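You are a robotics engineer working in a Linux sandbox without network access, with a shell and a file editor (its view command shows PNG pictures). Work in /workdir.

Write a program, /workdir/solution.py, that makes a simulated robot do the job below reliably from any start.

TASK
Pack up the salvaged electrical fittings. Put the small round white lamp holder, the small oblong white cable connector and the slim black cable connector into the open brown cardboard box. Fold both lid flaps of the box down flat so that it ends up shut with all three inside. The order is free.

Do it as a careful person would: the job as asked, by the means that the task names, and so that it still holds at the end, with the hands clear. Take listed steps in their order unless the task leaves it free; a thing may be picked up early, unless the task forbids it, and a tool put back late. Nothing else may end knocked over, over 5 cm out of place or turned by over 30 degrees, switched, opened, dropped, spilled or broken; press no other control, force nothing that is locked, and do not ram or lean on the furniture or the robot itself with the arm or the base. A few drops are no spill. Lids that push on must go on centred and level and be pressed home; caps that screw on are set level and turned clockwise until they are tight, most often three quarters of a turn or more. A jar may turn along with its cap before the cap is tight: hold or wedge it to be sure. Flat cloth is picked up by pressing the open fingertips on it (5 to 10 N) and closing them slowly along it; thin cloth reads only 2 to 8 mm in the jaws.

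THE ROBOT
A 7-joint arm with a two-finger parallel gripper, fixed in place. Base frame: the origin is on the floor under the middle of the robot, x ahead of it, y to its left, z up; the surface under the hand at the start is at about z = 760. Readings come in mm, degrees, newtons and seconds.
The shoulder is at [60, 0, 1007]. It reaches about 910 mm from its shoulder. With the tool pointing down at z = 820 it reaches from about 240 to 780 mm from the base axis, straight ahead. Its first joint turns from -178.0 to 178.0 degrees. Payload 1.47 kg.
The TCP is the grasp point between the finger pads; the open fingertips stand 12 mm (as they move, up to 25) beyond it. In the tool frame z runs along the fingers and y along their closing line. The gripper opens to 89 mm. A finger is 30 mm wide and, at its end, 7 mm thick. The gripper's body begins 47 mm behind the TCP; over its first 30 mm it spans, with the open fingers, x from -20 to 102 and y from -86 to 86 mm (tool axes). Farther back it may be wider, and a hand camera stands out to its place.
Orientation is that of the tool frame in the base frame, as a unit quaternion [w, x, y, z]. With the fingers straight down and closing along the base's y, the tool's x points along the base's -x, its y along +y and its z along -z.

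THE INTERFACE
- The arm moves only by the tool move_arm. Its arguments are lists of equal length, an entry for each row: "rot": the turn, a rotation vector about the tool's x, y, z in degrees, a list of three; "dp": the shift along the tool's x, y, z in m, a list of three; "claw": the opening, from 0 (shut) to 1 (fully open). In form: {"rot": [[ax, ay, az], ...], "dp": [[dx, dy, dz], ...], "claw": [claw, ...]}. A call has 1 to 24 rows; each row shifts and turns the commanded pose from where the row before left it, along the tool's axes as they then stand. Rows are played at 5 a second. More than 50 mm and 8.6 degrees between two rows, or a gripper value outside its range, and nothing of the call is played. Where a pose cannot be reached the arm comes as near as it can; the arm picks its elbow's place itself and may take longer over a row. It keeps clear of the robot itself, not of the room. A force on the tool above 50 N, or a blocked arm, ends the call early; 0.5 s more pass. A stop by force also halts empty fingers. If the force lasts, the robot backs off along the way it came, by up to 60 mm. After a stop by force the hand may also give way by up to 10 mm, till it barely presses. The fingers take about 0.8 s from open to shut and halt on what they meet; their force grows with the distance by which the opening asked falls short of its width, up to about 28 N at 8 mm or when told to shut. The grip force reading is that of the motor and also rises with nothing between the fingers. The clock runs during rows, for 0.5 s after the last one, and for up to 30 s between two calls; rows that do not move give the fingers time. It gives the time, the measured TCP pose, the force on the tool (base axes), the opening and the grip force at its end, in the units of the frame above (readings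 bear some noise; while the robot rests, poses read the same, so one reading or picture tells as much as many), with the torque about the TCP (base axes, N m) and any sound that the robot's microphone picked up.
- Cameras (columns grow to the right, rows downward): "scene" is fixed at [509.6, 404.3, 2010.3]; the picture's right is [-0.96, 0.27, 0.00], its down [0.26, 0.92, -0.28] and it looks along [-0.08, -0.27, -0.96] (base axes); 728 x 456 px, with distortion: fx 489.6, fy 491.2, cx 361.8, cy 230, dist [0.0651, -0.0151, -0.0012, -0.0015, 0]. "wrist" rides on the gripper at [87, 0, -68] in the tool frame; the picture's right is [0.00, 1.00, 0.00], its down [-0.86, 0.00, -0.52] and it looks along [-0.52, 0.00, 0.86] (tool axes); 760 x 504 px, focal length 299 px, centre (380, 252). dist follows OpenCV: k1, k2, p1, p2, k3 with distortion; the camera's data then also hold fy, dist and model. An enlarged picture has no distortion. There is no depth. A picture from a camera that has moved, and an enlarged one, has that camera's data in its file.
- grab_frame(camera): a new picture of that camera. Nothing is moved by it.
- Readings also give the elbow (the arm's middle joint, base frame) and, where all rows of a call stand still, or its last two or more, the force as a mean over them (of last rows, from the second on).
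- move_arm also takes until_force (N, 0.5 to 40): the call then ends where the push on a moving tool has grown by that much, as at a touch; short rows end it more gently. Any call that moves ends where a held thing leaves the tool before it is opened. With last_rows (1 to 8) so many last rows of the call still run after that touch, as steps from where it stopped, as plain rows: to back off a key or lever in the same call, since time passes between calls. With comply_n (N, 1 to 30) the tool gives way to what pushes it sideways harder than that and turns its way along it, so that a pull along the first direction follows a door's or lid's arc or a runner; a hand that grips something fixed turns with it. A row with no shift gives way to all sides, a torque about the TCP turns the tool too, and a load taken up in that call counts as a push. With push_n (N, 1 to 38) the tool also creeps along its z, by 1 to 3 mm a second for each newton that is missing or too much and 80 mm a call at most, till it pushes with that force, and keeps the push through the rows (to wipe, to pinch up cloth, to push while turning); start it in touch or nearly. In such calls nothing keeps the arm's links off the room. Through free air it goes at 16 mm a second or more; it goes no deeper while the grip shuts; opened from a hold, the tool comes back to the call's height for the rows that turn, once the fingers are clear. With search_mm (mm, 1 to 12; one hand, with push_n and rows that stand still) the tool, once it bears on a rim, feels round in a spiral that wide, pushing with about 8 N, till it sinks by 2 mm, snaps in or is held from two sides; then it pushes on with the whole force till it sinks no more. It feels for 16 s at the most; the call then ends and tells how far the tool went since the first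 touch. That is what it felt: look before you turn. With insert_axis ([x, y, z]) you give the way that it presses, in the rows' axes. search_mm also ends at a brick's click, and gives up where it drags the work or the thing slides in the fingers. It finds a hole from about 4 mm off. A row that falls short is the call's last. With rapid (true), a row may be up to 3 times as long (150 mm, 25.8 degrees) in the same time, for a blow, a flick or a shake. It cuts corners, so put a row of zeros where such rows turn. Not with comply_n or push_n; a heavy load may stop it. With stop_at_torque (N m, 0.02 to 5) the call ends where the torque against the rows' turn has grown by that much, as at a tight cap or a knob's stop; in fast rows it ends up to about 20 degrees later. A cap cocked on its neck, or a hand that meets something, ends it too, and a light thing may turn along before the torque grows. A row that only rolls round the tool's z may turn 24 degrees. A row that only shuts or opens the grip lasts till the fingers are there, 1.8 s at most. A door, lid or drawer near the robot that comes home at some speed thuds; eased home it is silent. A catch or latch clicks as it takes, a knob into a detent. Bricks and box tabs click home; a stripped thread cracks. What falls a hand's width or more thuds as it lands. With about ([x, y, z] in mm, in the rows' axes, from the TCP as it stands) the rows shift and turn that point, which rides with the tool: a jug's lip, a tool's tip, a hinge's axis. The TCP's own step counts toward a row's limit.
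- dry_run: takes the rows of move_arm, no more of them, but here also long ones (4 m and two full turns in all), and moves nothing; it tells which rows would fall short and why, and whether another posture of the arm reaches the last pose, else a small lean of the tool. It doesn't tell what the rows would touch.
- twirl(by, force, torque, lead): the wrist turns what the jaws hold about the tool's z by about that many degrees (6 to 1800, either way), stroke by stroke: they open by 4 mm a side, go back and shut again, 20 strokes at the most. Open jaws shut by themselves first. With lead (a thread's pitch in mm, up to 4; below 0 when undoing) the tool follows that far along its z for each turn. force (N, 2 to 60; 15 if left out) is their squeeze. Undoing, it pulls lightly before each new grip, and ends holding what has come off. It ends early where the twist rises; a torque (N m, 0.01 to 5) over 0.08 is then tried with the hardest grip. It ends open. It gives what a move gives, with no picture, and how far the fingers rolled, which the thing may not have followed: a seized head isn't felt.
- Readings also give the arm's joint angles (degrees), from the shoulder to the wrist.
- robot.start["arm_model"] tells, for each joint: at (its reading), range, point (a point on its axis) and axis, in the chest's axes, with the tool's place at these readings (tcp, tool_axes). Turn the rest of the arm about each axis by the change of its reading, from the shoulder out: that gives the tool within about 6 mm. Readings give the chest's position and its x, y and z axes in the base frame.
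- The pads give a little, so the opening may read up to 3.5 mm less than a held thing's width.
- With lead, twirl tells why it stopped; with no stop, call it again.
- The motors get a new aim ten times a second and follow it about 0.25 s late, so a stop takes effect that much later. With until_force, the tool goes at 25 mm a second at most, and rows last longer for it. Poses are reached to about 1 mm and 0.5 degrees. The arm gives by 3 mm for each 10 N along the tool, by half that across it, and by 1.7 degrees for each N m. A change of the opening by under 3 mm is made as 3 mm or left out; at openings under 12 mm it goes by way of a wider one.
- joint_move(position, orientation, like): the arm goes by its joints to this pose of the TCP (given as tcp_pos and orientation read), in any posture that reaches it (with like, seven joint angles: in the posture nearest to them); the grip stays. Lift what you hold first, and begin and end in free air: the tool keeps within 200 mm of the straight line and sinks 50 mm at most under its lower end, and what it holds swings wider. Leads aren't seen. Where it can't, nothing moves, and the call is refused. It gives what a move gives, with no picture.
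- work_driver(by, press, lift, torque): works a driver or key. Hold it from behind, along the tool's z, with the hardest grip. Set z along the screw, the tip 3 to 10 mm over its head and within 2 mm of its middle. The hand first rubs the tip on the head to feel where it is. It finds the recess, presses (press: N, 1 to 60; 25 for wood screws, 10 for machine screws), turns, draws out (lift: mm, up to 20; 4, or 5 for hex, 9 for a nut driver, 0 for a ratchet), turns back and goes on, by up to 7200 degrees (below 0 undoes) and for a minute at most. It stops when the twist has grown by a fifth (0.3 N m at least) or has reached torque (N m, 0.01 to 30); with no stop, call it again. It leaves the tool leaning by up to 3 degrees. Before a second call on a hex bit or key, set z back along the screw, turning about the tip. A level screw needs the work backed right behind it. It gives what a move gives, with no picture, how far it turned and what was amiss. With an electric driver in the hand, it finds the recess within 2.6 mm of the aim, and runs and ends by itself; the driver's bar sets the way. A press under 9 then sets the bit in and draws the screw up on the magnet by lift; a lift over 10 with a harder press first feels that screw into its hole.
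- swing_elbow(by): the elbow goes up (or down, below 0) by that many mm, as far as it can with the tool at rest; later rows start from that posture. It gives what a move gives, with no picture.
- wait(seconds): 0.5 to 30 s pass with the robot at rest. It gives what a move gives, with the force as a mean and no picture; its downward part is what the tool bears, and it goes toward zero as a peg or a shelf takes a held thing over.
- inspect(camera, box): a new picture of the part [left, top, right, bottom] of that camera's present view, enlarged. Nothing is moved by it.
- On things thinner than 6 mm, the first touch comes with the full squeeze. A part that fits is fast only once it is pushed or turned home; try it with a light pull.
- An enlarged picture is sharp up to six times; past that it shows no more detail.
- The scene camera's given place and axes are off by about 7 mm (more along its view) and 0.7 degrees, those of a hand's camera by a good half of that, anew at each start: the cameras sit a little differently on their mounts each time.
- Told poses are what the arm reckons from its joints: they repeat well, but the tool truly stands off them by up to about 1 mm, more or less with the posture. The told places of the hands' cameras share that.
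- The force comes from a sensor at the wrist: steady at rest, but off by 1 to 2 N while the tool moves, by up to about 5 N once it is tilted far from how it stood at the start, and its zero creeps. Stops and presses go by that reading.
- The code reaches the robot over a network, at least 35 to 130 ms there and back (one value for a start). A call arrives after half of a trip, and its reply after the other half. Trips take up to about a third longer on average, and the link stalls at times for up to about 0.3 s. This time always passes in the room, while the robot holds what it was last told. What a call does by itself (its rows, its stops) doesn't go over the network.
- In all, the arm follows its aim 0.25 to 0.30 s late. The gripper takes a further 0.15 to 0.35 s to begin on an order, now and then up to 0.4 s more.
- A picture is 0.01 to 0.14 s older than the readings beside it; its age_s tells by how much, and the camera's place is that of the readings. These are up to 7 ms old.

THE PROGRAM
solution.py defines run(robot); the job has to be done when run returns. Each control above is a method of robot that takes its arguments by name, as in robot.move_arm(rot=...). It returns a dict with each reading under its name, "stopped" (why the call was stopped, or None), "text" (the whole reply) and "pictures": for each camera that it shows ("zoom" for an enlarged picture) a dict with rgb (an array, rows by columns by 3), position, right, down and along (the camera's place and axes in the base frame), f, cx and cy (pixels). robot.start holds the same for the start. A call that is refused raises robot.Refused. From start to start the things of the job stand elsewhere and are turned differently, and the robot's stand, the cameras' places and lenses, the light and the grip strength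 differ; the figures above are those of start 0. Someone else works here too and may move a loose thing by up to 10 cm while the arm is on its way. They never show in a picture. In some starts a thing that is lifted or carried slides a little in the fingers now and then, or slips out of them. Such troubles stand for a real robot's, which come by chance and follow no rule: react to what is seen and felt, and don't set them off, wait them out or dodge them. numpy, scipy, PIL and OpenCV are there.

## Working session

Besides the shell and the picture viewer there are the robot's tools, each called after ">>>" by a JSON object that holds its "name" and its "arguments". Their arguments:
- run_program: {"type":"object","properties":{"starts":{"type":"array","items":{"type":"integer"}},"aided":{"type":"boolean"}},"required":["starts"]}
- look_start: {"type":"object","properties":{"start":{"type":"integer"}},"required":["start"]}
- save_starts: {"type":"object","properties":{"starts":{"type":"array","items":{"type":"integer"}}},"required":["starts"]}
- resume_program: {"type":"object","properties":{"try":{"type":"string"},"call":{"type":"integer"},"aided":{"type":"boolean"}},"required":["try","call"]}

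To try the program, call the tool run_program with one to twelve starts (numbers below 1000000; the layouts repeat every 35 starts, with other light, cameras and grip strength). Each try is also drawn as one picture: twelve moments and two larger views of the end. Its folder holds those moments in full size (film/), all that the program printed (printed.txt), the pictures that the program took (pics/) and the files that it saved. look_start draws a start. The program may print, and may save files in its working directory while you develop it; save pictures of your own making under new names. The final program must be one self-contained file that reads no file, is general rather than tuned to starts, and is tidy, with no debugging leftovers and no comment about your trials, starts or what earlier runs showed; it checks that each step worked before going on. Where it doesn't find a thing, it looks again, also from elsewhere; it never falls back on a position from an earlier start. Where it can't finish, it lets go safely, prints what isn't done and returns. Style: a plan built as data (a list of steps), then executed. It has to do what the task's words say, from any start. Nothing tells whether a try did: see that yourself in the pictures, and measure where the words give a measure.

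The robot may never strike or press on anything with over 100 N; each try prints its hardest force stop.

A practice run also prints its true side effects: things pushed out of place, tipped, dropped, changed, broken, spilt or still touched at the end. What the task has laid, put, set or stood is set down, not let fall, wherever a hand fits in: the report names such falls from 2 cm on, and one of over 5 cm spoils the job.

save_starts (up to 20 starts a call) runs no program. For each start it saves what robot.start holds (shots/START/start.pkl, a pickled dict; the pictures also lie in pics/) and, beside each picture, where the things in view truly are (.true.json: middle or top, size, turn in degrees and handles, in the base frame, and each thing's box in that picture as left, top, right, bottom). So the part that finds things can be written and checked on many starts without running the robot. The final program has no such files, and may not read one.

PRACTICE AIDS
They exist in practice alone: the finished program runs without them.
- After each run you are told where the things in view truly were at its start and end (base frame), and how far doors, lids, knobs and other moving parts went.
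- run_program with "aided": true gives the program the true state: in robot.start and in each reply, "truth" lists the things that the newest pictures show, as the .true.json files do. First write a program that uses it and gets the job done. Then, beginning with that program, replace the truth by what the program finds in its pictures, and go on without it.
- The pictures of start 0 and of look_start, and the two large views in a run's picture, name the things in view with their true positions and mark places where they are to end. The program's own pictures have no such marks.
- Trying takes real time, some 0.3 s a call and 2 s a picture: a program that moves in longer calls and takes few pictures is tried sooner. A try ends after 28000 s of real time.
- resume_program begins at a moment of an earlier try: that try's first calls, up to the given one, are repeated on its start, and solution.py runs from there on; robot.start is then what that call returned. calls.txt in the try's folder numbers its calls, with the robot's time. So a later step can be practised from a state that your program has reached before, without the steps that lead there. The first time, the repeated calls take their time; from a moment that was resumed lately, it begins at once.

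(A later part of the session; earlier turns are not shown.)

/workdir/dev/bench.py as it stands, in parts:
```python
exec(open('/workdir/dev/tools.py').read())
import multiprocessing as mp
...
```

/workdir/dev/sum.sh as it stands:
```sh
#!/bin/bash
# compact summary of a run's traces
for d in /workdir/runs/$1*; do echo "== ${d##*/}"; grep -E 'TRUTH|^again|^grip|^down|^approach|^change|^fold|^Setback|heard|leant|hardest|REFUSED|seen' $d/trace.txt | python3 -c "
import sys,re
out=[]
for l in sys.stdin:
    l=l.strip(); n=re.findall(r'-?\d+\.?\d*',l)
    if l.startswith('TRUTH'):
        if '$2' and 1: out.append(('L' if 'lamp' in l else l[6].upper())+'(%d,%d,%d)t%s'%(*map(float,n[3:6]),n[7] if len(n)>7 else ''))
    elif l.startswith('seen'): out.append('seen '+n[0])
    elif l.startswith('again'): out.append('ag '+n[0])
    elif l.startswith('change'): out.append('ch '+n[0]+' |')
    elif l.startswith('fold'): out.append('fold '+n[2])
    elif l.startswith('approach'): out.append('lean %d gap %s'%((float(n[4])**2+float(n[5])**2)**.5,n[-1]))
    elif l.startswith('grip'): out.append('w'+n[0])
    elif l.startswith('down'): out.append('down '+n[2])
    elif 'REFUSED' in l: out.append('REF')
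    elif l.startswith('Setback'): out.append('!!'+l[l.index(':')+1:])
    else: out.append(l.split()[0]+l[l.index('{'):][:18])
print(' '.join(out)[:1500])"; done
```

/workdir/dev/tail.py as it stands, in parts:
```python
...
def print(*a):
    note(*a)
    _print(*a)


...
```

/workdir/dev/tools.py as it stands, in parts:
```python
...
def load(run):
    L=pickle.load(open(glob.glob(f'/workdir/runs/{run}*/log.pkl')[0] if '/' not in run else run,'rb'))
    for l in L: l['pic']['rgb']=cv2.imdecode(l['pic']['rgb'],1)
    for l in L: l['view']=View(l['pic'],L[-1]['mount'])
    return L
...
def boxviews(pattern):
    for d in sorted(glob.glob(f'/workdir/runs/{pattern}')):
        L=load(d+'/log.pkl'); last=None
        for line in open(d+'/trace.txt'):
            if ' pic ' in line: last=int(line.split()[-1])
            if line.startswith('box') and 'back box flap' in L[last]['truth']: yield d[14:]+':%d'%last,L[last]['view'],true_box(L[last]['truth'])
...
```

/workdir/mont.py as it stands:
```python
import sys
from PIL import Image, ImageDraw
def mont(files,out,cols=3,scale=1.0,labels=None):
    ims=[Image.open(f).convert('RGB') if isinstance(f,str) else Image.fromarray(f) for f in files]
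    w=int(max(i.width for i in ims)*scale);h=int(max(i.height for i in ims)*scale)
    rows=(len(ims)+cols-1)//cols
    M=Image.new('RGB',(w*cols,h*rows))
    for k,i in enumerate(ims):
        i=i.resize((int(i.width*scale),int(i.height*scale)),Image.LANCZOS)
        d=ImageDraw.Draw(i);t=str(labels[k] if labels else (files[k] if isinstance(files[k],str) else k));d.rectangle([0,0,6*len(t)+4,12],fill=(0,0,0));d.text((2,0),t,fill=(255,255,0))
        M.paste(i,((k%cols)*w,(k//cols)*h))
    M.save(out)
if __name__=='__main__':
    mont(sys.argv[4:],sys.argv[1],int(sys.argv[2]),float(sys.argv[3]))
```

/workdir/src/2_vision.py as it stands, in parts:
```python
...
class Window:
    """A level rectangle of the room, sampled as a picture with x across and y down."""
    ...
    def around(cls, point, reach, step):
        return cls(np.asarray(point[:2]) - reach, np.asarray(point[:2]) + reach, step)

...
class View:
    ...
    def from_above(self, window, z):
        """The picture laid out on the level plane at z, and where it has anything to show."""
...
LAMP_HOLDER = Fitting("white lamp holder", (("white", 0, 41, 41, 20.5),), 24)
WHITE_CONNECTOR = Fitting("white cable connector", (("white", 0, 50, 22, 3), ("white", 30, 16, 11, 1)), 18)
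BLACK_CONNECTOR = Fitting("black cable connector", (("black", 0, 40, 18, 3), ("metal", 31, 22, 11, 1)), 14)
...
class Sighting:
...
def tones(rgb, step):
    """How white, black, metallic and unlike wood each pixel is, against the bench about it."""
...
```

>>> {"name": "run_program", "arguments": {"starts": [35,36,37,38,39,40,41,42,43,44,45,46]}}

```text
start 35: the program ran to its end; ended at 304 s after 136 calls; force stops 0; side effects: none; picture: runs/016_start35/film.png
truly, at the start (base frame, mm): white lamp holder middle [544.0, 278.0, 772.0], turned 43.0 degrees; white cable connector middle [370.0, 318.0, 769.0], turned -126.0 degrees; black cable connector middle [390.0, 485.0, 767.0], turned 66.0 degrees; back box flap middle [660.0, -76.0, 1025.0], turned to 100.0 degrees (shut 0.0, open 150.0); front box flap middle [660.0, -284.0, 1025.0], turned to 100.0 degrees (shut 0.0, open 150.0)
truly, at the end (base frame, mm): back box flap middle [660.0, -131.0, 981.0], turned to -0.0 degrees (shut 0.0, open 150.0); front box flap middle [660.0, -229.0, 981.0], turned to -0.0 degrees (shut 0.0, open 150.0); bench grinder switch middle [441.0, -376.0, 888.0], turned to 0.0 degrees (shut 0.0, open 60.0); cardboard box middle [660.0, -180.0, 869.0], turned 0.0 degrees
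truly, parts that move: back box flap turns from 0 (shut) to 150 (open) degrees: 100 at the start, -0 to 100 on the way, -0 at the end; front box flap turns from 0 (shut) to 150 (open) degrees: 100 at the start, -0 to 100.1 on the way, -0 at the end; drill direction switch slides from 0 (shut) to 5 (open) mm: 0 at the start, 0 to 0 on the way, 0 at the end; drill trigger slides from 0 (shut) to 8 (open) mm: -0 at the start, -0 to -0 on the way, -0 at the end; spindle lock button slides from 0 (shut) to 3 (open) mm: -0 at the start, -0 to -0 on the way, -0 at the end; drill torque collar turns from 0 (shut) to 120 (open) degrees: 0 at the start, 0 to 0 on the way, 0 at the end; bench grinder switch turns from 0 (shut) to 60 (open) degrees: 0 at the start, 0 to 0 on the way, 0 at the end; drill chuck turns from 0 (shut) to 360 (open) degrees: 0 at the start, 0 to 0 on the way, 0 at the end
Done: the three fittings are in the box, and it is shut.

start 36: the program ran to its end; ended at 318 s after 154 calls; force stops 0; side effects: none; picture: runs/016_start36/film.png
truly, at the start (base frame, mm): white lamp holder middle [533.0, 290.0, 772.0], turned -153.0 degrees; cardboard box top [660.0, -130.0, 764.0], turned 0.0 degrees; white cable connector middle [351.0, 450.0, 769.0], turned -30.0 degrees; black cable connector middle [498.0, 405.0, 767.0], turned 55.0 degrees; back box flap middle [660.0, -26.0, 1025.0], turned to 100.0 degrees (shut 0.0, open 150.0); front box flap middle [660.0, -234.0, 1025.0], turned to 100.0 degrees (shut 0.0, open 150.0)
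truly, at the end (base frame, mm): white lamp holder middle [712.0, -147.0, 782.0], turned -50.0 degrees; white cable connector middle [612.0, -150.0, 779.0], turned -39.0 degrees; black cable connector middle [671.0, -143.0, 777.0], turned 45.0 degrees; back box flap middle [660.0, -81.0, 981.0], turned to -0.0 degrees (shut 0.0, open 150.0); front box flap middle [660.0, -179.0, 981.0], turned to -0.0 degrees (shut 0.0, open 150.0); bench grinder switch middle [441.0, -326.0, 888.0], turned to 0.0 degrees (shut 0.0, open 60.0); cardboard box middle [660.0, -130.0, 869.0], turned 0.0 degrees
truly, parts that move: back box flap turns from 0 (shut) to 150 (open) degrees: 100 at the start, -0 to 100 on the way, -0 at the end; front box flap turns from 0 (shut) to 150 (open) degrees: 100 at the start, -0 to 100.1 on the way, -0 at the end; spindle lock button slides from 0 (shut) to 3 (open) mm: -0 at the start, -0 to -0 on the way, -0 at the end; drill direction switch slides from 0 (shut) to 5 (open) mm: 0 at the start, 0 to 0 on the way, 0 at the end; drill trigger slides from 0 (shut) to 8 (open) mm: -0 at the start, -0 to -0 on the way, -0 at the end; angle grinder switch slides from 0 (shut) to 9 (open) mm: -0 at the start, -0 to -0 on the way, -0 at the end; drill torque collar turns from 0 (shut) to 120 (open) degrees: 0 at the start, 0 to 0 on the way, 0 at the end; drill chuck turns from 0 (shut) to 360 (open) degrees: 0 at the start, 0 to 0 on the way, 0 at the end
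Setback (put the white lamp holder into the box): the fingers did not close on the white lamp holder
Done: the three fittings are in the box, and it is shut.

start 37: the program ran to its end; ended at 327 s after 152 calls; force stops 0; side effects: none; picture: runs/016_start37/film.png
truly, at the start (base frame, mm): white lamp holder middle [553.0, 135.0, 772.0], turned 39.0 degrees; cardboard box top [660.0, -130.0, 764.0], turned 0.0 degrees; white cable connector middle [334.0, 302.0, 769.0], turned 90.0 degrees; black cable connector middle [534.0, 264.0, 767.0], turned -31.0 degrees; back box flap middle [660.0, -26.0, 1025.0], turned to 100.0 degrees (shut 0.0, open 150.0); front box flap middle [660.0, -234.0, 1025.0], turned to 100.0 degrees (shut 0.0, open 150.0); bench grinder switch middle [441.0, -326.0, 888.0], turned to 0.0 degrees (shut 0.0, open 60.0)
truly, at the end (base frame, mm): white lamp holder middle [713.0, -148.0, 782.0], turned 162.0 degrees; cardboard box top [660.0, -130.0, 764.0], turned 0.0 degrees; white cable connector middle [619.0, -146.0, 779.0], turned 135.0 degrees; black cable connector middle [670.0, -142.0, 777.0], turned 45.0 degrees; back box flap middle [660.0, -81.0, 981.0], turned to -0.0 degrees (shut 0.0, open 150.0); front box flap middle [660.0, -179.0, 981.0], turned to -0.0 degrees (shut 0.0, open 150.0); bench grinder switch middle [441.0, -326.0, 888.0], turned to 0.0 degrees (shut 0.0, open 60.0); cardboard box middle [660.0, -130.0, 869.0], turned 0.0 degrees
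truly, parts that move: back box flap turns from 0 (shut) to 150 (open) degrees: 100 at the start, -0 to 100 on the way, -0 at the end; front box flap turns from 0 (shut) to 150 (open) degrees: 100 at the start, -0 to 100.1 on the way, -0 at the end; bench grinder switch turns from 0 (shut) to 60 (open) degrees: 0 at the start, 0 to 0 on the way, 0 at the end; spindle lock button slides from 0 (shut) to 3 (open) mm: -0 at the start, -0 to -0 on the way, -0 at the end; drill direction switch slides from 0 (shut) to 5 (open) mm: 0 at the start, 0 to 0 on the way, 0 at the end; drill trigger slides from 0 (shut) to 8 (open) mm: -0 at the start, -0 to -0 on the way, -0 at the end; angle grinder switch slides from 0 (shut) to 9 (open) mm: -0 at the start, -0 to -0 on the way, -0 at the end; drill torque collar turns from 0 (shut) to 120 (open) degrees: 0 at the start, 0 to 0 on the way, 0 at the end
Setback (put the white lamp holder into the box): the fingers met something
Done: the three fittings are in the box, and it is shut.

start 38: the program ran to its end; ended at 299 s after 136 calls; force stops 0; side effects: none; picture: runs/016_start38/film.png
truly, at the start (base frame, mm): white lamp holder middle [499.0, 227.0, 772.0], turned 126.0 degrees; cardboard box top [660.0, -130.0, 764.0], turned 0.0 degrees; white cable connector middle [361.0, 382.0, 769.0], turned 155.0 degrees; black cable connector middle [496.0, 296.0, 767.0], turned -23.0 degrees; back box flap middle [660.0, -26.0, 1025.0], turned to 100.0 degrees (shut 0.0, open 150.0); front box flap middle [660.0, -234.0, 1025.0], turned to 100.0 degrees (shut 0.0, open 150.0)
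truly, at the end (base frame, mm): back box flap middle [660.0, -81.0, 981.0], turned to -0.0 degrees (shut 0.0, open 150.0); front box flap middle [660.0, -179.0, 981.0], turned to -0.0 degrees (shut 0.0, open 150.0); bench grinder switch middle [441.0, -326.0, 888.0], turned to 0.0 degrees (shut 0.0, open 60.0); cardboard box middle [660.0, -130.0, 869.0], turned 0.0 degrees
truly, parts that move: back box flap turns from 0 (shut) to 150 (open) degrees: 100 at the start, -0 to 100 on the way, -0 at the end; front box flap turns from 0 (shut) to 150 (open) degrees: 100 at the start, -0 to 100.1 on the way, -0 at the end; spindle lock button slides from 0 (shut) to 3 (open) mm: -0 at the start, -0 to -0 on the way, -0 at the end; drill direction switch slides from 0 (shut) to 5 (open) mm: 0 at the start, 0 to 0 on the way, 0 at the end; drill trigger slides from 0 (shut) to 8 (open) mm: -0 at the start, -0 to -0 on the way, -0 at the end; angle grinder switch slides from 0 (shut) to 9 (open) mm: -0 at the start, -0 to -0 on the way, -0 at the end; drill torque collar turns from 0 (shut) to 120 (open) degrees: 0 at the start, 0 to 0 on the way, 0 at the end; drill chuck turns from 0 (shut) to 360 (open) degrees: 0 at the start, 0 to 0 on the way, 0 at the end
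Done: the three fittings are in the box, and it is shut.

start 39: the program ran to its end; ended at 297 s after 136 calls; force stops 0; side effects: none; picture: runs/016_start39/film.png
truly, at the start (base frame, mm): white lamp holder middle [547.0, 365.0, 772.0], turned 34.0 degrees; cardboard box top [660.0, -80.0, 764.0], turned 0.0 degrees; white cable connector middle [358.0, 392.0, 769.0], turned 36.0 degrees; black cable connector middle [393.0, 566.0, 767.0], turned 173.0 degrees; back box flap middle [660.0, 24.0, 1025.0], turned to 100.0 degrees (shut 0.0, open 150.0); front box flap middle [660.0, -184.0, 1025.0], turned to 100.0 degrees (shut 0.0, open 150.0); bench grinder switch middle [441.0, -276.0, 888.0], turned to 0.0 degrees (shut 0.0, open 60.0); spindle lock button middle [439.0, -129.0, 844.0], slid to -0.0 (shut 0.0, open 3.0); grinding wheel middle [390.0, -440.0, 868.0], turned to 0.0 degrees (shut 0.0, open 360.0); angle grinder middle [346.0, -167.0, 806.0], turned -90.0 degrees; angle grinder switch middle [358.0, -80.0, 817.0], slid to -0.0 (shut 0.0, open 9.0); bench grinder middle [494.0, -417.0, 862.0], turned -90.0 degrees
truly, at the end (base frame, mm): white lamp holder middle [712.0, -97.0, 782.0], turned 139.0 degrees; back box flap middle [660.0, -31.0, 981.0], turned to -0.0 degrees (shut 0.0, open 150.0); front box flap middle [660.0, -129.0, 981.0], turned to -0.0 degrees (shut 0.0, open 150.0); bench grinder switch middle [441.0, -276.0, 888.0], turned to 0.0 degrees (shut 0.0, open 60.0); cardboard box middle [660.0, -80.0, 869.0], turned 0.0 degrees
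truly, parts that move: back box flap turns from 0 (shut) to 150 (open) degrees: 100 at the start, -0 to 100 on the way, -0 at the end; front box flap turns from 0 (shut) to 150 (open) degrees: 100 at the start, -0 to 100.1 on the way, -0 at the end; bench grinder switch turns from 0 (shut) to 60 (open) degrees: 0 at the start, 0 to 0 on the way, 0 at the end; spindle lock button slides from 0 (shut) to 3 (open) mm: -0 at the start, -0 to -0 on the way, -0 at the end; grinding wheel turns from 0 (shut) to 360 (open) degrees: 0 at the start, 0 to 0 on the way, 0 at the end; angle grinder switch slides from 0 (shut) to 9 (open) mm: -0 at the start, -0 to -0 on the way, -0 at the end; drill direction switch slides from 0 (shut) to 5 (open) mm: 0 at the start, 0 to 0 on the way, 0 at the end; drill trigger slides from 0 (shut) to 8 (open) mm: -0 at the start, -0 to -0 on the way, -0 at the end
Done: the three fittings are in the box, and it is shut.

start 40: the program ran to its end; ended at 160 s after 110 calls; force stops 0; side effects: none; picture: runs/016_start40/film.png
truly, at the start (base frame, mm): white lamp holder middle [532.0, 366.0, 772.0], turned 103.0 degrees; cardboard box top [660.0, -130.0, 764.0], turned 0.0 degrees; white cable connector middle [381.0, 224.0, 769.0], turned -159.0 degrees; black cable connector middle [493.0, 262.0, 767.0], turned -2.0 degrees; back box flap middle [660.0, -26.0, 1025.0], turned to 100.0 degrees (shut 0.0, open 150.0); front box flap middle [660.0, -234.0, 1025.0], turned to 100.0 degrees (shut 0.0, open 150.0)
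truly, at the end (base frame, mm): white lamp holder middle [532.0, 366.0, 772.0], turned 103.0 degrees; cardboard box top [660.0, -130.0, 764.0], turned 0.0 degrees; white cable connector middle [381.0, 224.0, 769.0], turned -159.0 degrees; black cable connector middle [493.0, 262.0, 767.0], turned -2.0 degrees; back box flap middle [660.0, -26.0, 1025.0], turned to 100.0 degrees (shut 0.0, open 150.0); front box flap middle [660.0, -234.0, 1025.0], turned to 100.0 degrees (shut 0.0, open 150.0); electric drill middle [392.0, 50.0, 797.0], turned -90.0 degrees; drill direction switch middle [445.0, 32.0, 809.0], slid to 0.0 (shut 0.0, open 5.0); drill trigger middle [419.0, 16.0, 793.0], slid to -0.0 (shut 0.0, open 8.0); drill torque collar middle [468.0, -37.0, 790.0], turned to 0.0 degrees (shut 0.0, open 120.0)
truly, parts that move: back box flap turns from 0 (shut) to 150 (open) degrees: 100 at the start, 100 to 100 on the way, 100 at the end; front box flap turns from 0 (shut) to 150 (open) degrees: 100 at the start, 100 to 100 on the way, 100 at the end; spindle lock button slides from 0 (shut) to 3 (open) mm: -0 at the start, -0 to -0 on the way, -0 at the end; drill direction switch slides from 0 (shut) to 5 (open) mm: 0 at the start, 0 to 0 on the way, 0 at the end; drill trigger slides from 0 (shut) to 8 (open) mm: -0 at the start, -0 to -0 on the way, -0 at the end; angle grinder switch slides from 0 (shut) to 9 (open) mm: -0 at the start, -0 to -0 on the way, -0 at the end; drill torque collar turns from 0 (shut) to 120 (open) degrees: 0 at the start, 0 to 0 on the way, 0 at the end; drill chuck turns from 0 (shut) to 360 (open) degrees: 0 at the start, 0 to 0 on the way, 0 at the end
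Setback (put the white cable connector into the box): the white cable connector is no longer where it was
Setback (put the white cable connector into the box): the white cable connector is no longer where it was
Setback (put the white cable connector into the box): the white cable connector is no longer where it was
Setback (put the white cable connector into the box): the white cable connector is no longer where it was
Setback (put the white cable connector into the box): the white cable connector is no longer where it was
Setback (put the white cable connector into the box): the white cable connector is no longer where it was
Not done: put the white cable connector into the box; put the black cable connector into the box; put the white lamp holder into the box; fold the left flap down; fold the right flap down; see that the box stays shut

start 41: the program ran to its end; ended at 314 s after 136 calls; force stops 0; side effects: none; picture: runs/016_start41/film.png
truly, at the start (base frame, mm): white lamp holder middle [483.0, 210.0, 772.0], turned -180.0 degrees; white cable connector middle [406.0, 409.0, 769.0], turned 177.0 degrees; black cable connector middle [557.0, 221.0, 767.0], turned 57.0 degrees; back box flap middle [660.0, -26.0, 1025.0], turned to 100.0 degrees (shut 0.0, open 150.0); front box flap middle [660.0, -234.0, 1025.0], turned to 100.0 degrees (shut 0.0, open 150.0)
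truly, at the end (base frame, mm): back box flap middle [660.0, -81.0, 981.0], turned to -0.0 degrees (shut 0.0, open 150.0); front box flap middle [660.0, -179.0, 981.0], turned to -0.0 degrees (shut 0.0, open 150.0); bench grinder switch middle [441.0, -326.0, 888.0], turned to 0.0 degrees (shut 0.0, open 60.0); cardboard box middle [660.0, -130.0, 869.0], turned 0.0 degrees
truly, parts that move: back box flap turns from 0 (shut) to 150 (open) degrees: 100 at the start, -0 to 100 on the way, -0 at the end; front box flap turns from 0 (shut) to 150 (open) degrees: 100 at the start, -0 to 100.1 on the way, -0 at the end; spindle lock button slides from 0 (shut) to 3 (open) mm: -0 at the start, -0 to -0 on the way, -0 at the end; drill direction switch slides from 0 (shut) to 5 (open) mm: 0 at the start, 0 to 0 on the way, 0 at the end; drill trigger slides from 0 (shut) to 8 (open) mm: -0 at the start, -0 to -0 on the way, -0 at the end; angle grinder switch slides from 0 (shut) to 9 (open) mm: -0 at the start, -0 to -0 on the way, -0 at the end; drill torque collar turns from 0 (shut) to 120 (open) degrees: 0 at the start, 0 to 0 on the way, 0 at the end; drill chuck turns from 0 (shut) to 360 (open) degrees: 0 at the start, 0 to 0 on the way, 0 at the end
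Done: the three fittings are in the box, and it is shut.

start 42: the program ran to its end; ended at 358 s after 172 calls; force stops 0; side effects: none; picture: runs/016_start42/film.png
truly, at the start (base frame, mm): white lamp holder middle [507.0, 241.0, 772.0], turned 169.0 degrees; cardboard box top [660.0, -130.0, 764.0], turned 0.0 degrees; white cable connector middle [312.0, 197.0, 769.0], turned 34.0 degrees; black cable connector middle [509.0, 374.0, 767.0], turned -103.0 degrees; back box flap middle [660.0, -26.0, 1025.0], turned to 100.0 degrees (shut 0.0, open 150.0); front box flap middle [660.0, -234.0, 1025.0], turned to 100.0 degrees (shut 0.0, open 150.0); spindle lock button middle [439.0, -179.0, 844.0], slid to -0.0 (shut 0.0, open 3.0); bench grinder switch middle [441.0, -326.0, 888.0], turned to 0.0 degrees (shut 0.0, open 60.0); angle grinder switch middle [358.0, -130.0, 817.0], slid to -0.0 (shut 0.0, open 9.0); angle grinder middle [346.0, -217.0, 806.0], turned -90.0 degrees; drill chuck middle [471.0, -71.0, 790.0], turned to 0.0 degrees (shut 0.0, open 360.0); drill direction switch middle [445.0, 32.0, 809.0], slid to 0.0 (shut 0.0, open 5.0); drill torque collar middle [468.0, -37.0, 790.0], turned to 0.0 degrees (shut 0.0, open 120.0); cardboard box middle [660.0, -130.0, 869.0], turned 0.0 degrees; drill trigger middle [419.0, 16.0, 793.0], slid to -0.0 (shut 0.0, open 8.0)
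truly, at the end (base frame, mm): back box flap middle [660.0, -81.0, 981.0], turned to -0.0 degrees (shut 0.0, open 150.0); front box flap middle [660.0, -179.0, 981.0], turned to -0.0 degrees (shut 0.0, open 150.0); bench grinder switch middle [441.0, -326.0, 888.0], turned to 0.0 degrees (shut 0.0, open 60.0)
truly, parts that move: back box flap turns from 0 (shut) to 150 (open) degrees: 100 at the start, -0 to 100 on the way, -0 at the end; front box flap turns from 0 (shut) to 150 (open) degrees: 100 at the start, -0 to 100.1 on the way, -0 at the end; spindle lock button slides from 0 (shut) to 3 (open) mm: -0 at the start, -0 to -0 on the way, -0 at the end; bench grinder switch turns from 0 (shut) to 60 (open) degrees: 0 at the start, 0 to 0 on the way, 0 at the end; angle grinder switch slides from 0 (shut) to 9 (open) mm: -0 at the start, -0 to -0 on the way, -0 at the end; drill chuck turns from 0 (shut) to 360 (open) degrees: 0 at the start, 0 to 0 on the way, 0 at the end; drill direction switch slides from 0 (shut) to 5 (open) mm: 0 at the start, 0 to 0 on the way, 0 at the end; drill torque collar turns from 0 (shut) to 120 (open) degrees: 0 at the start, 0 to 0 on the way, 0 at the end
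Setback (put the black cable connector into the box): the arm was stopped: stopped in row 6: the held thing left the tool; the commanded pose is now the measured one
Setback (put the white lamp holder into the box): the fingers did not close on the white lamp holder
Done: the three fittings are in the box, and it is shut.

start 43: the program ran to its end; ended at 292 s after 136 calls; force stops 0; side effects: none; picture: runs/016_start43/film.png
truly, at the start (base frame, mm): white lamp holder middle [517.0, 225.0, 772.0], turned 126.0 degrees; white cable connector middle [452.0, 377.0, 769.0], turned 121.0 degrees; black cable connector middle [324.0, 480.0, 767.0], turned 170.0 degrees; back box flap middle [660.0, -26.0, 1025.0], turned to 100.0 degrees (shut 0.0, open 150.0); front box flap middle [660.0, -234.0, 1025.0], turned to 100.0 degrees (shut 0.0, open 150.0)
truly, at the end (base frame, mm): back box flap middle [660.0, -81.0, 981.0], turned to -0.0 degrees (shut 0.0, open 150.0); front box flap middle [660.0, -179.0, 981.0], turned to -0.0 degrees (shut 0.0, open 150.0); bench grinder switch middle [441.0, -326.0, 888.0], turned to 0.0 degrees (shut 0.0, open 60.0); cardboard box middle [660.0, -130.0, 869.0], turned 0.0 degrees
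truly, parts that move: back box flap turns from 0 (shut) to 150 (open) degrees: 100 at the start, -0 to 100 on the way, -0 at the end; front box flap turns from 0 (shut) to 150 (open) degrees: 100 at the start, -0 to 100.1 on the way, -0 at the end; spindle lock button slides from 0 (shut) to 3 (open) mm: -0 at the start, -0 to -0 on the way, -0 at the end; drill direction switch slides from 0 (shut) to 5 (open) mm: 0 at the start, 0 to 0 on the way, 0 at the end; drill trigger slides from 0 (shut) to 8 (open) mm: -0 at the start, -0 to -0 on the way, -0 at the end; angle grinder switch slides from 0 (shut) to 9 (open) mm: -0 at the start, -0 to -0 on the way, -0 at the end; drill torque collar turns from 0 (shut) to 120 (open) degrees: 0 at the start, 0 to 0 on the way, 0 at the end; drill chuck turns from 0 (shut) to 360 (open) degrees: 0 at the start, 0 to 0 on the way, 0 at the end
Done: the three fittings are in the box, and it is shut.

start 44: the program ran to its end; ended at 293 s after 136 calls; force stops 0; side effects: none; picture: runs/016_start44/film.png
truly, at the start (base frame, mm): white lamp holder middle [543.0, 227.0, 772.0], turned -118.0 degrees; cardboard box top [660.0, -180.0, 764.0], turned 0.0 degrees; white cable connector middle [370.0, 420.0, 769.0], turned 96.0 degrees; black cable connector middle [484.0, 314.0, 767.0], turned 24.0 degrees; back box flap middle [660.0, -76.0, 1025.0], turned to 100.0 degrees (shut 0.0, open 150.0); front box flap middle [660.0, -284.0, 1025.0], turned to 100.0 degrees (shut 0.0, open 150.0)
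truly, at the end (base frame, mm): back box flap middle [660.0, -131.0, 981.0], turned to -0.0 degrees (shut 0.0, open 150.0); front box flap middle [660.0, -229.0, 981.0], turned to -0.0 degrees (shut 0.0, open 150.0); bench grinder switch middle [441.0, -376.0, 888.0], turned to 0.0 degrees (shut 0.0, open 60.0); cardboard box middle [660.0, -180.0, 869.0], turned 0.0 degrees
truly, parts that move: back box flap turns from 0 (shut) to 150 (open) degrees: 100 at the start, -0 to 100 on the way, -0 at the end; front box flap turns from 0 (shut) to 150 (open) degrees: 100 at the start, -0 to 100.1 on the way, -0 at the end; drill direction switch slides from 0 (shut) to 5 (open) mm: 0 at the start, 0 to 0 on the way, 0 at the end; drill trigger slides from 0 (shut) to 8 (open) mm: -0 at the start, -0 to -0 on the way, -0 at the end; drill torque collar turns from 0 (shut) to 120 (open) degrees: 0 at the start, 0 to 0 on the way, 0 at the end; bench grinder switch turns from 0 (shut) to 60 (open) degrees: 0 at the start, 0 to 0 on the way, 0 at the end; spindle lock button slides from 0 (shut) to 3 (open) mm: -0 at the start, -0 to -0 on the way, -0 at the end; drill chuck turns from 0 (shut) to 360 (open) degrees: 0 at the start, 0 to 0 on the way, 0 at the end
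Done: the three fittings are in the box, and it is shut.

start 45: the program ran to its end; ended at 300 s after 136 calls; force stops 0; side effects: none; picture: runs/016_start45/film.png
truly, at the start (base frame, mm): white lamp holder middle [551.0, 326.0, 772.0], turned 77.0 degrees; cardboard box top [710.0, -130.0, 764.0], turned 0.0 degrees; white cable connector middle [480.0, 421.0, 769.0], turned 172.0 degrees; black cable connector middle [434.0, 514.0, 767.0], turned 108.0 degrees; back box flap middle [710.0, -26.0, 1025.0], turned to 100.0 degrees (shut 0.0, open 150.0); front box flap middle [710.0, -234.0, 1025.0], turned to 100.0 degrees (shut 0.0, open 150.0)
truly, at the end (base frame, mm): white lamp holder middle [761.0, -146.0, 782.0], turned -178.0 degrees; white cable connector middle [665.0, -148.0, 779.0], turned 135.0 degrees; black cable connector middle [718.0, -143.0, 777.0], turned 45.0 degrees; back box flap middle [710.0, -81.0, 981.0], turned to -0.0 degrees (shut 0.0, open 150.0); front box flap middle [710.0, -179.0, 981.0], turned to -0.0 degrees (shut 0.0, open 150.0); bench grinder switch middle [491.0, -326.0, 888.0], turned to 0.0 degrees (shut 0.0, open 60.0); cardboard box middle [710.0, -130.0, 869.0], turned 0.0 degrees
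truly, parts that move: back box flap turns from 0 (shut) to 150 (open) degrees: 100 at the start, -0 to 100 on the way, -0 at the end; front box flap turns from 0 (shut) to 150 (open) degrees: 100 at the start, -0 to 100.1 on the way, -0 at the end; spindle lock button slides from 0 (shut) to 3 (open) mm: -0 at the start, -0 to -0 on the way, -0 at the end; drill direction switch slides from 0 (shut) to 5 (open) mm: 0 at the start, 0 to 0 on the way, 0 at the end; angle grinder switch slides from 0 (shut) to 9 (open) mm: -0 at the start, -0 to -0 on the way, -0 at the end; drill trigger slides from 0 (shut) to 8 (open) mm: -0 at the start, -0 to -0 on the way, -0 at the end; drill torque collar turns from 0 (shut) to 120 (open) degrees: 0 at the start, 0 to 0 on the way, 0 at the end; drill chuck turns from 0 (shut) to 360 (open) degrees: 0 at the start, 0 to 0 on the way, 0 at the end
Done: the three fittings are in the box, and it is shut.

start 46: the program ran to its end; ended at 296 s after 136 calls; force stops 0; side effects: none; picture: runs/016_start46/film.png
truly, at the start (base frame, mm): white lamp holder middle [508.0, 330.0, 772.0], turned -91.0 degrees; cardboard box top [660.0, -130.0, 764.0], turned 0.0 degrees; white cable connector middle [391.0, 322.0, 769.0], turned 137.0 degrees; black cable connector middle [438.0, 493.0, 767.0], turned 82.0 degrees; back box flap middle [660.0, -26.0, 1025.0], turned to 100.0 degrees (shut 0.0, open 150.0); front box flap middle [660.0, -234.0, 1025.0], turned to 100.0 degrees (shut 0.0, open 150.0); spindle lock button middle [439.0, -179.0, 844.0], slid to -0.0 (shut 0.0, open 3.0); angle grinder switch middle [358.0, -130.0, 817.0], slid to -0.0 (shut 0.0, open 9.0); angle grinder middle [346.0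, -217.0, 806.0], turned -90.0 degrees; bench grinder switch middle [441.0, -326.0, 888.0], turned to 0.0 degrees (shut 0.0, open 60.0)
truly, at the end (base frame, mm): white lamp holder middle [713.0, -147.0, 782.0], turned 13.0 degrees; white cable connector middle [618.0, -146.0, 779.0], turned 135.0 degrees; black cable connector middle [670.0, -144.0, 777.0], turned 45.0 degrees; back box flap middle [660.0, -81.0, 981.0], turned to -0.0 degrees (shut 0.0, open 150.0); front box flap middle [660.0, -179.0, 981.0], turned to -0.0 degrees (shut 0.0, open 150.0); bench grinder switch middle [441.0, -326.0, 888.0], turned to 0.0 degrees (shut 0.0, open 60.0); cardboard box middle [660.0, -130.0, 869.0], turned 0.0 degrees
truly, parts that move: back box flap turns from 0 (shut) to 150 (open) degrees: 100 at the start, -0 to 100 on the way, -0 at the end; front box flap turns from 0 (shut) to 150 (open) degrees: 100 at the start, -0 to 100.1 on the way, -0 at the end; spindle lock button slides from 0 (shut) to 3 (open) mm: -0 at the start, -0 to -0 on the way, -0 at the end; angle grinder switch slides from 0 (shut) to 9 (open) mm: -0 at the start, -0 to -0 on the way, -0 at the end; bench grinder switch turns from 0 (shut) to 60 (open) degrees: 0 at the start, 0 to 0 on the way, 0 at the end; drill direction switch slides from 0 (shut) to 5 (open) mm: 0 at the start, 0 to 0 on the way, 0 at the end; drill trigger slides from 0 (shut) to 8 (open) mm: -0 at the start, -0 to -0 on the way, -0 at the end; drill torque collar turns from 0 (shut) to 120 (open) degrees: 0 at the start, 0 to 0 on the way, 0 at the end
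Done: the three fittings are in the box, and it is shut.
```

```bash
cd /workdir; dev/sum.sh 016 | cut -c1-420; grep -E '^again|seen' runs/016_start40/trace.txt | head -6; grep -B4 -A22 'held thing' runs/016_start42/trace.txt | grep -vE 'inspect|joint_move' | cut -c1-170 | head -24; python3 -c "
exec(open('dev/tools.py').read())
A=load('016_start40')
ims=[A[i]['pic']['rgb'] for i in (12,13)]
v=A[13]['view']; rgb,seen=v.from_above(Window.around([381,224],90,1.0),771); t=tones(rgb,1.0)
big=lambda a: cv2.resize(a,(504,504),interpolation=cv2.INTER_NEAREST)
pad=lambda a: np.pad(a,((0,0),(128,128),(0,0)))
ims+=[pad(big(rgb)),pad(big(np.uint8(np.dstack([t['white'],t['other'],t['other']])*255)))]
mont(ims,'viz/m.png',2,0.7,['scan','hover','plan','tones'])
"
```

```text
== 016_start35
seen 0.91 lean 0 gap 12.0 ag 0.82 w22.1 lean 0 gap 12.0 down 14. ch 0.53 | seen 0.81 lean 0 gap 12.0 ag 0.84 w18.2 lean 0 gap 12.0 down 15.4 ch 0.28 | seen 0.95 lean 0 gap 9.6 ag 0.87 w40.9 lean 0 gap 12.0 REF down 12.2 ch 0.72 | #120{'heard': 'thud'} fold 6.2 fold 6.2
== 016_start36
seen 0.87 lean 0 gap 12.0 ag 0.89 w22.0 lean 0 gap 12.0 down 11.6 ch 0.52 | seen 0.65 lean 0 gap 12.0 ag 0.81 w18.0 lean 0 gap 12.0 down 10. ch 0.27 | seen 0.88 lean 0 gap 12.0 ag 0.83 w0.0 !! the fingers did not close on the white lamp holder seen 0.92 lean 0 gap 12.0 ag 0.57 w40.7 lean 0 gap 12.0 REF down 10.3 ch 0.63 | fold 5.5 #149{'heard': 'thud',  fold 5.6
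== 016_start37
seen 0.75 lean 0 gap 12.0 ag 0.75 w22.1 lean 0 gap 12.0 down 11. ch 0.47 | seen 0.8 lean 0 gap 12.0 ag 0.73 w18.1 lean 0 gap 12.0 down 11.4 ch 0.31 | seen 0.91 lean 0 gap 12.0 ag 0.91 !! the fingers met something seen 0.94 lean 0 gap 12.0 ag 0.8 w40.7 lean 0 gap 12.0 REF down 11.1 ch 0.6 | #137{'heard': 'thud',  fold 4.9 fold 5.2
== 016_start38
seen 0.83 lean 0 gap 12.0 ag 0.84 w21.8 lean 0 gap 12.0 down 19.4 ch 0.39 | seen 0.83 lean 0 gap 10.8 ag 0.79 w17.9 lean 0 gap 12.0 down 10.2 ch 0.29 | seen 0.92 lean 0 gap 12.0 ag 0.83 w41.0 lean 0 gap 12.0 REF down 23.6 ch 0.4 | fold 5.8 fold 5.5
== 016_start39
seen 0.84 lean 0 gap 12.0 ag 0.95 w22.0 lean 0 gap 12.0 down 10.7 ch 0.52 | seen 0.82 lean 0 gap 12.0 ag 0.75 w18.0 lean 0 gap 12.0 down 15.7 ch 0.39 | seen 0.87 lean 0 gap 12.0 ag 0.87 w40.7 lean 0 gap 12.0 REF down 9.7 ch 0.73 | #121{'heard': 'thud',  fold 5.6 fold 5.5
== 016_start40
seen 0.87 lean 0 gap 12.0 ag 0.49 !! the white cable connector is no longer where it was seen 0.83 lean 0 gap 12.0 ag 0.49 !! the white cable connector is no longer where it was seen 0.84 lean 0 gap 12.0 ag 0.5 !! the white cable connector is no longer where it was seen 0.83 lean 0 gap 12.0 ag 0.54 !! the white cable connector is no longer where it was seen 0.85 lean 0 gap 12.0 ag 0.39 !! the white cable connector is
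== 016_start41
seen 0.84 lean 0 gap 12.0 ag 0.86 w22.0 lean 0 gap 12.0 down 14.9 ch 0.39 | seen 0.74 lean 0 gap 8.0 ag 0.78 w18.0 lean 0 gap 12.0 down 13.1 ch 0.3 | seen 0.91 lean 0 gap 12.0 ag 0.86 w40.3 lean 0 gap 12.0 REF down 10.3 ch 0.54 | fold 5.7 fold 5.8
== 016_start42
seen 0.78 lean 0 gap 12.0 ag 0.92 w22.1 lean 0 gap 12.0 down 11.6 ch 0.5 | seen 0.8 lean 0 gap 12.0 ag 0.86 w17.9 !! the arm was stopped: stopped in row 6: the held thing left the tool; the commanded pose is now the measured one seen 0.81 lean 0 gap 12.0 ag 0.85 w17.9 lean 0 gap 12.0 down 10.5 ch 0.47 | seen 0.92 lean 0 gap 12.0 ag 0.76 w0.0 !! the fingers did not close on the white lamp holder seen 0.92 lean 0 gap 5
== 016_start43
seen 0.78 lean 0 gap 12.0 ag 0.8 w22.0 lean 0 gap 12.0 down 14.6 ch 0.48 | seen 0.8 lean 0 gap 12.0 ag 0.79 w18.0 lean 0 gap 12.0 down 10. ch 0.44 | seen 0.92 lean 0 gap 12.0 ag 0.83 w40.8 lean 0 gap 12.0 REF down 14.1 ch 0.54 | fold 5.7 #131{'heard': 'thud',  fold 5.6
== 016_start44
seen 0.84 lean 0 gap 12.0 ag 0.79 w22.1 lean 0 gap 12.0 down 10.2 ch 0.45 | seen 0.79 lean 0 gap 12.0 ag 0.81 w18.1 lean 0 gap 12.0 down 10.3 ch 0.26 | seen 0.95 lean 0 gap 12.0 ag 0.89 w40.3 lean 0 gap 12.0 REF down 10. ch 0.59 | fold 5.8 #131{'heard': 'thud',  fold 5.6
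== 016_start45
seen 0.88 lean 0 gap 12.0 ag 0.86 w22.0 lean 0 gap 12.0 down 11.4 ch 0.44 | seen 0.79 lean 0 gap 12.0 ag 0.82 w17.9 lean 0 gap 12.0 down 11.4 ch 0.39 | seen 0.95 lean 0 gap 12.0 ag 0.83 w40.8 lean 0 gap 12.0 REF down 11.2 ch 0.73 | #121{'heard': 'thud',  fold 5.4 #131{'heard': 'thud',  fold 5.6
== 016_start46
seen 0.82 lean 0 gap 12.0 ag 0.79 w22.0 lean 0 gap 12.0 down 11. ch 0.36 | seen 0.83 lean 0 gap 12.0 ag 0.85 w18.0 lean 0 gap 12.0 down 13.4 ch 0.28 | seen 0.97 lean 0 gap 12.0 ag 0.88 w40.3 lean 0 gap 12.0 REF down 9.8 ch 0.5 | fold 5.7 #131{'heard': 'thud',  fold 5.6
  seen [  0.87 383.5  219.   111.  ] 17 760.0
again [ 0.49  0.   -3.    0.  ]
  seen [  0.83 384.   218.5  111.  ] 15 760.0
again [ 0.49  0.   -3.    0.  ]
  seen [  0.84 384.   218.5  111.  ] 18 760.0
again [ 0.5 -1.  -2.   0. ]
again [ 0.86  0.   -1.    0.  ]
    #65 move_arm 5 F 120.8 [507.9, 380.4, 786.4] w 41.9 f [0.0, -0.1, 0.0] J [39, 35, 1, 99, -1, 46, -34]  
    #66 move_arm 3  122.5 [507.8, 380.3, 786.4] w 17.9 f [0.0, 0.0, 0.3] J [39, 35, 1, 99, -1, 46, -34]  
grip 17.9 [-0.9 -0.3 -0.1  0.3 -0.1  0.1]
    #67 move_arm 11  124.2 [507.0, 380.6, 953.9] w 0.0 f [0.1, -0.1, -0.1] J [38, 23, 3, 88, -1, 68, -34] stopped in row 6: the held thing left the tool; the commanded po
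Setback (put the black cable connector into the box): the arm was stopped: stopped in row 6: the held thing left the tool; the commanded pose is now the measured one
    #68 move_arm 6  126.8 [507.1, 381.3, 1144.9] w 0.0 f [-0.2, -0.1, -0.1] J [38, 28, 4, 49, -2, 100, -34]  
leads [[0.82, 510.5, 384.0], [0.72, 511.5, 387.5], [0.41, 299.0, 72.5]]
  seen [  0.81 511.   386.   255.  ] 12 760.0
approach [510.2 383.1 786.5  75.    0.    0. ] 42 0.4 12.0
    #79 move_arm 3  145.2 [448.0, 330.7, 1138.3] w 41.6 f [-0.6, -0.1, 0.1] J [43, -8, -3, 103, 0, 67, 0]  
    #81 move_arm 9  149.5 [509.7, 382.0, 890.9] w 41.6 f [0.0, 0.1, -0.5] J [40, 27, 1, 94, 0, 60, -34]  
again [ 0.85 -1.   -1.    0.  ]
    #83 move_arm 5 F 154.7 [510.2, 383.3, 786.2] w 41.6 f [0.0, 0.2, -0.4] J [39, 36, 1, 98, -1, 46, -34]  
    #84 move_arm 3  156.5 [510.2, 383.1, 786.6] w 17.9 f [0.2, 0.2, -0.3] J [39, 36, 1, 98, -1, 46, -34]  
grip 17.9 [-0.  -0.   0.1 -0.1  0.   0. ]
```

View /workdir/viz/m.png

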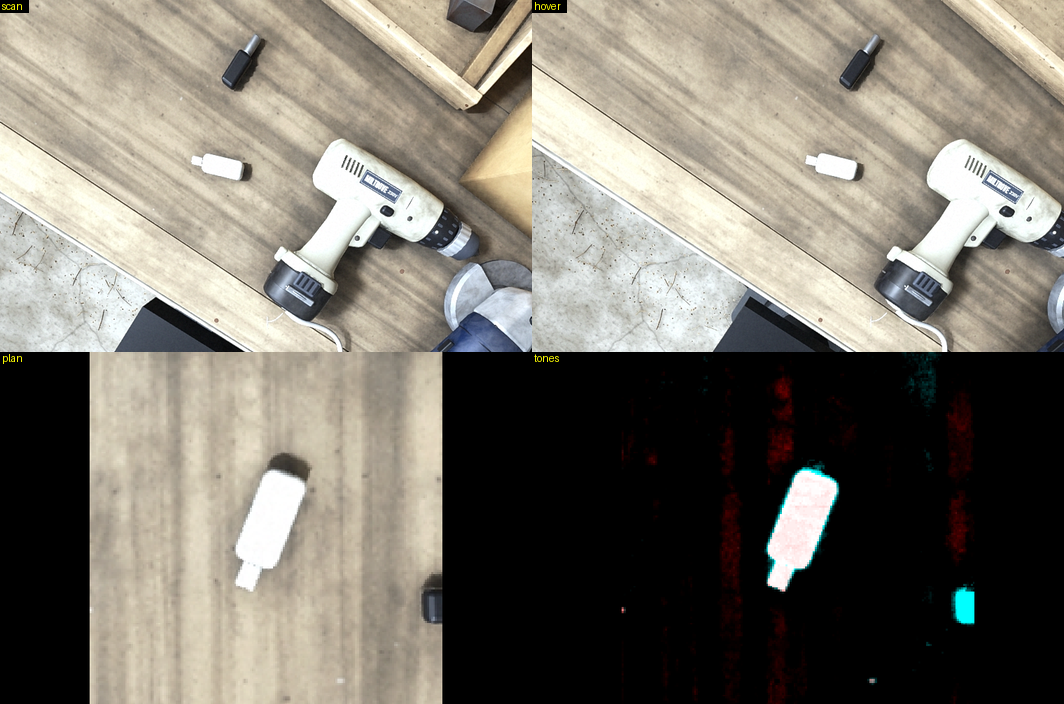

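```bash
cd /workdir; python3 -c "
exec(open('dev/tools.py').read())
big=lambda a: cv2.resize(a,(504,504),interpolation=cv2.INTER_NEAREST)
pad=lambda a: np.pad(a,((0,0),(128,128),(0,0)))
ims=[]
for run,i,c,z in (('016_start40',14,[381,224],771),('016_start36',42,None,782)):
    A=load(run)
    if c is None:
        lines=open('runs/'+run+'/trace.txt').read().split('\n'); k=[j for j,l in enumerate(lines) if l.startswith('again [0.57') or l.startswith('again [ 0.57')][0]; i=int(lines[k-1].split()[-1]); c=A[i]['tcp'][:2]
    v=A[i]['view']; rgb,seen=v.from_above(Window.around(c,90,1.0),z); t=tones(rgb,1.0)
    ims+=[A[i]['pic']['rgb'],pad(big(rgb)),pad(big(np.uint8(np.dstack([t['white'],t['other'],t['other']])*255)))]
    print(rgb[90,90],np.median(rgb,axis=(0,1)))
mont(ims,'viz/m.png',3,0.55,['hover','plan','tones']*2)
"
```

```text
[253 252 252] [193. 183. 163.]
[254 254 254] [249. 222. 198.]
```

View /workdir/viz/m.png

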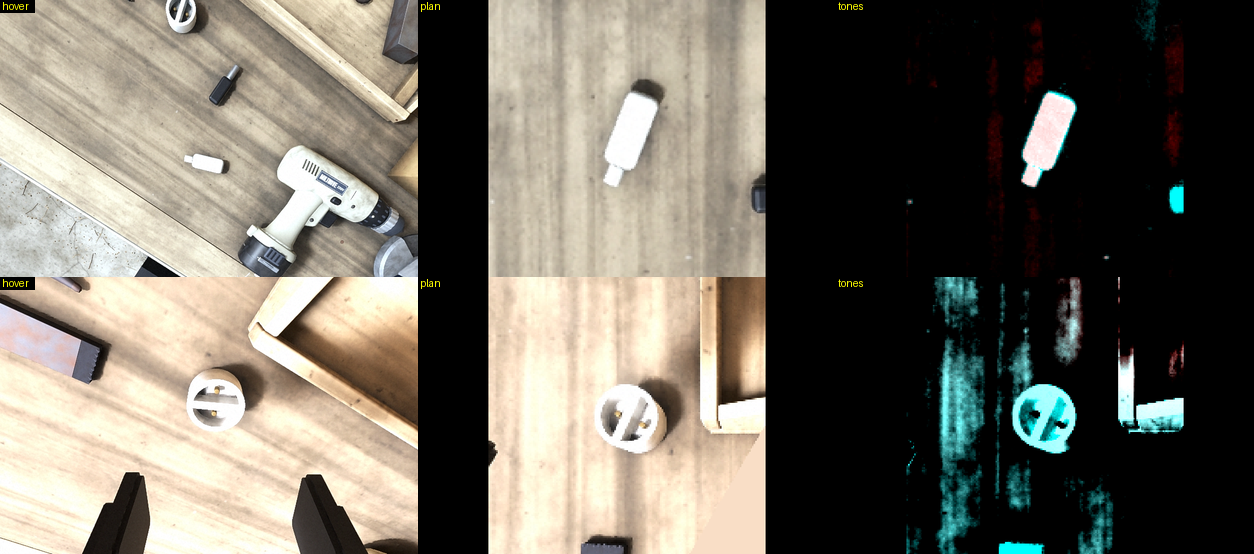

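```bash
cd /workdir; cat > dev/hover.py <<'E'
exec(open('/workdir/dev/tools.py').read())
def hovers(pattern):
    """yield (name, fitting, sighting, scan main view, hover view, again line)"""
    for d in sorted(glob.glob(f'/workdir/runs/{pattern}')):
        L=load(d+'/log.pkl'); pics=[]; k=0
        for line in open(d+'/trace.txt'):
            if ' pic ' in line: pics.append(int(line.split()[-1]))
            if line.startswith('  seen'):
                v=np.array(line[line.index('[')+1:line.index(']')].split(),float); s=Sighting(v[0],v[1:3],v[3],float(line.split()[-1])); main=pics[-1]
            if line.startswith('change'): k+=1
            if line.startswith('again'):
                yield d[14:]+':%d'%pics[-1],(WHITE_CONNECTOR,BLACK_CONNECTOR,LAMP_HOLDER)[min(k,2)],s,L[main]['view'],L[pics[-1]]['view'],line.strip()
E
python3 -c "
exec(open('dev/hover.py').read())
big=lambda a: cv2.resize(a,(504,504),interpolation=cv2.INTER_NEAREST)
pad=lambda a: np.pad(a,((0,0),(128,128),(0,0)))
n,F,s,m,v,l=next(hovers('016_start40'))
rgb,seen=v.from_above(Window.around(s.place,90,1.0),771); t=tones(rgb,1.0)
print(n,rgb[90,90],np.median(rgb,axis=(0,1)))
mont([v.rgb,pad(big(rgb)),pad(big(np.uint8(np.dstack([t['white'],t['other'],t['other']])*255)))],'viz/m.png',3,0.55,['hover','plan','tones'])
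"
```

```text
016_start40:15 [254 254 254] [227. 219. 202.]
```

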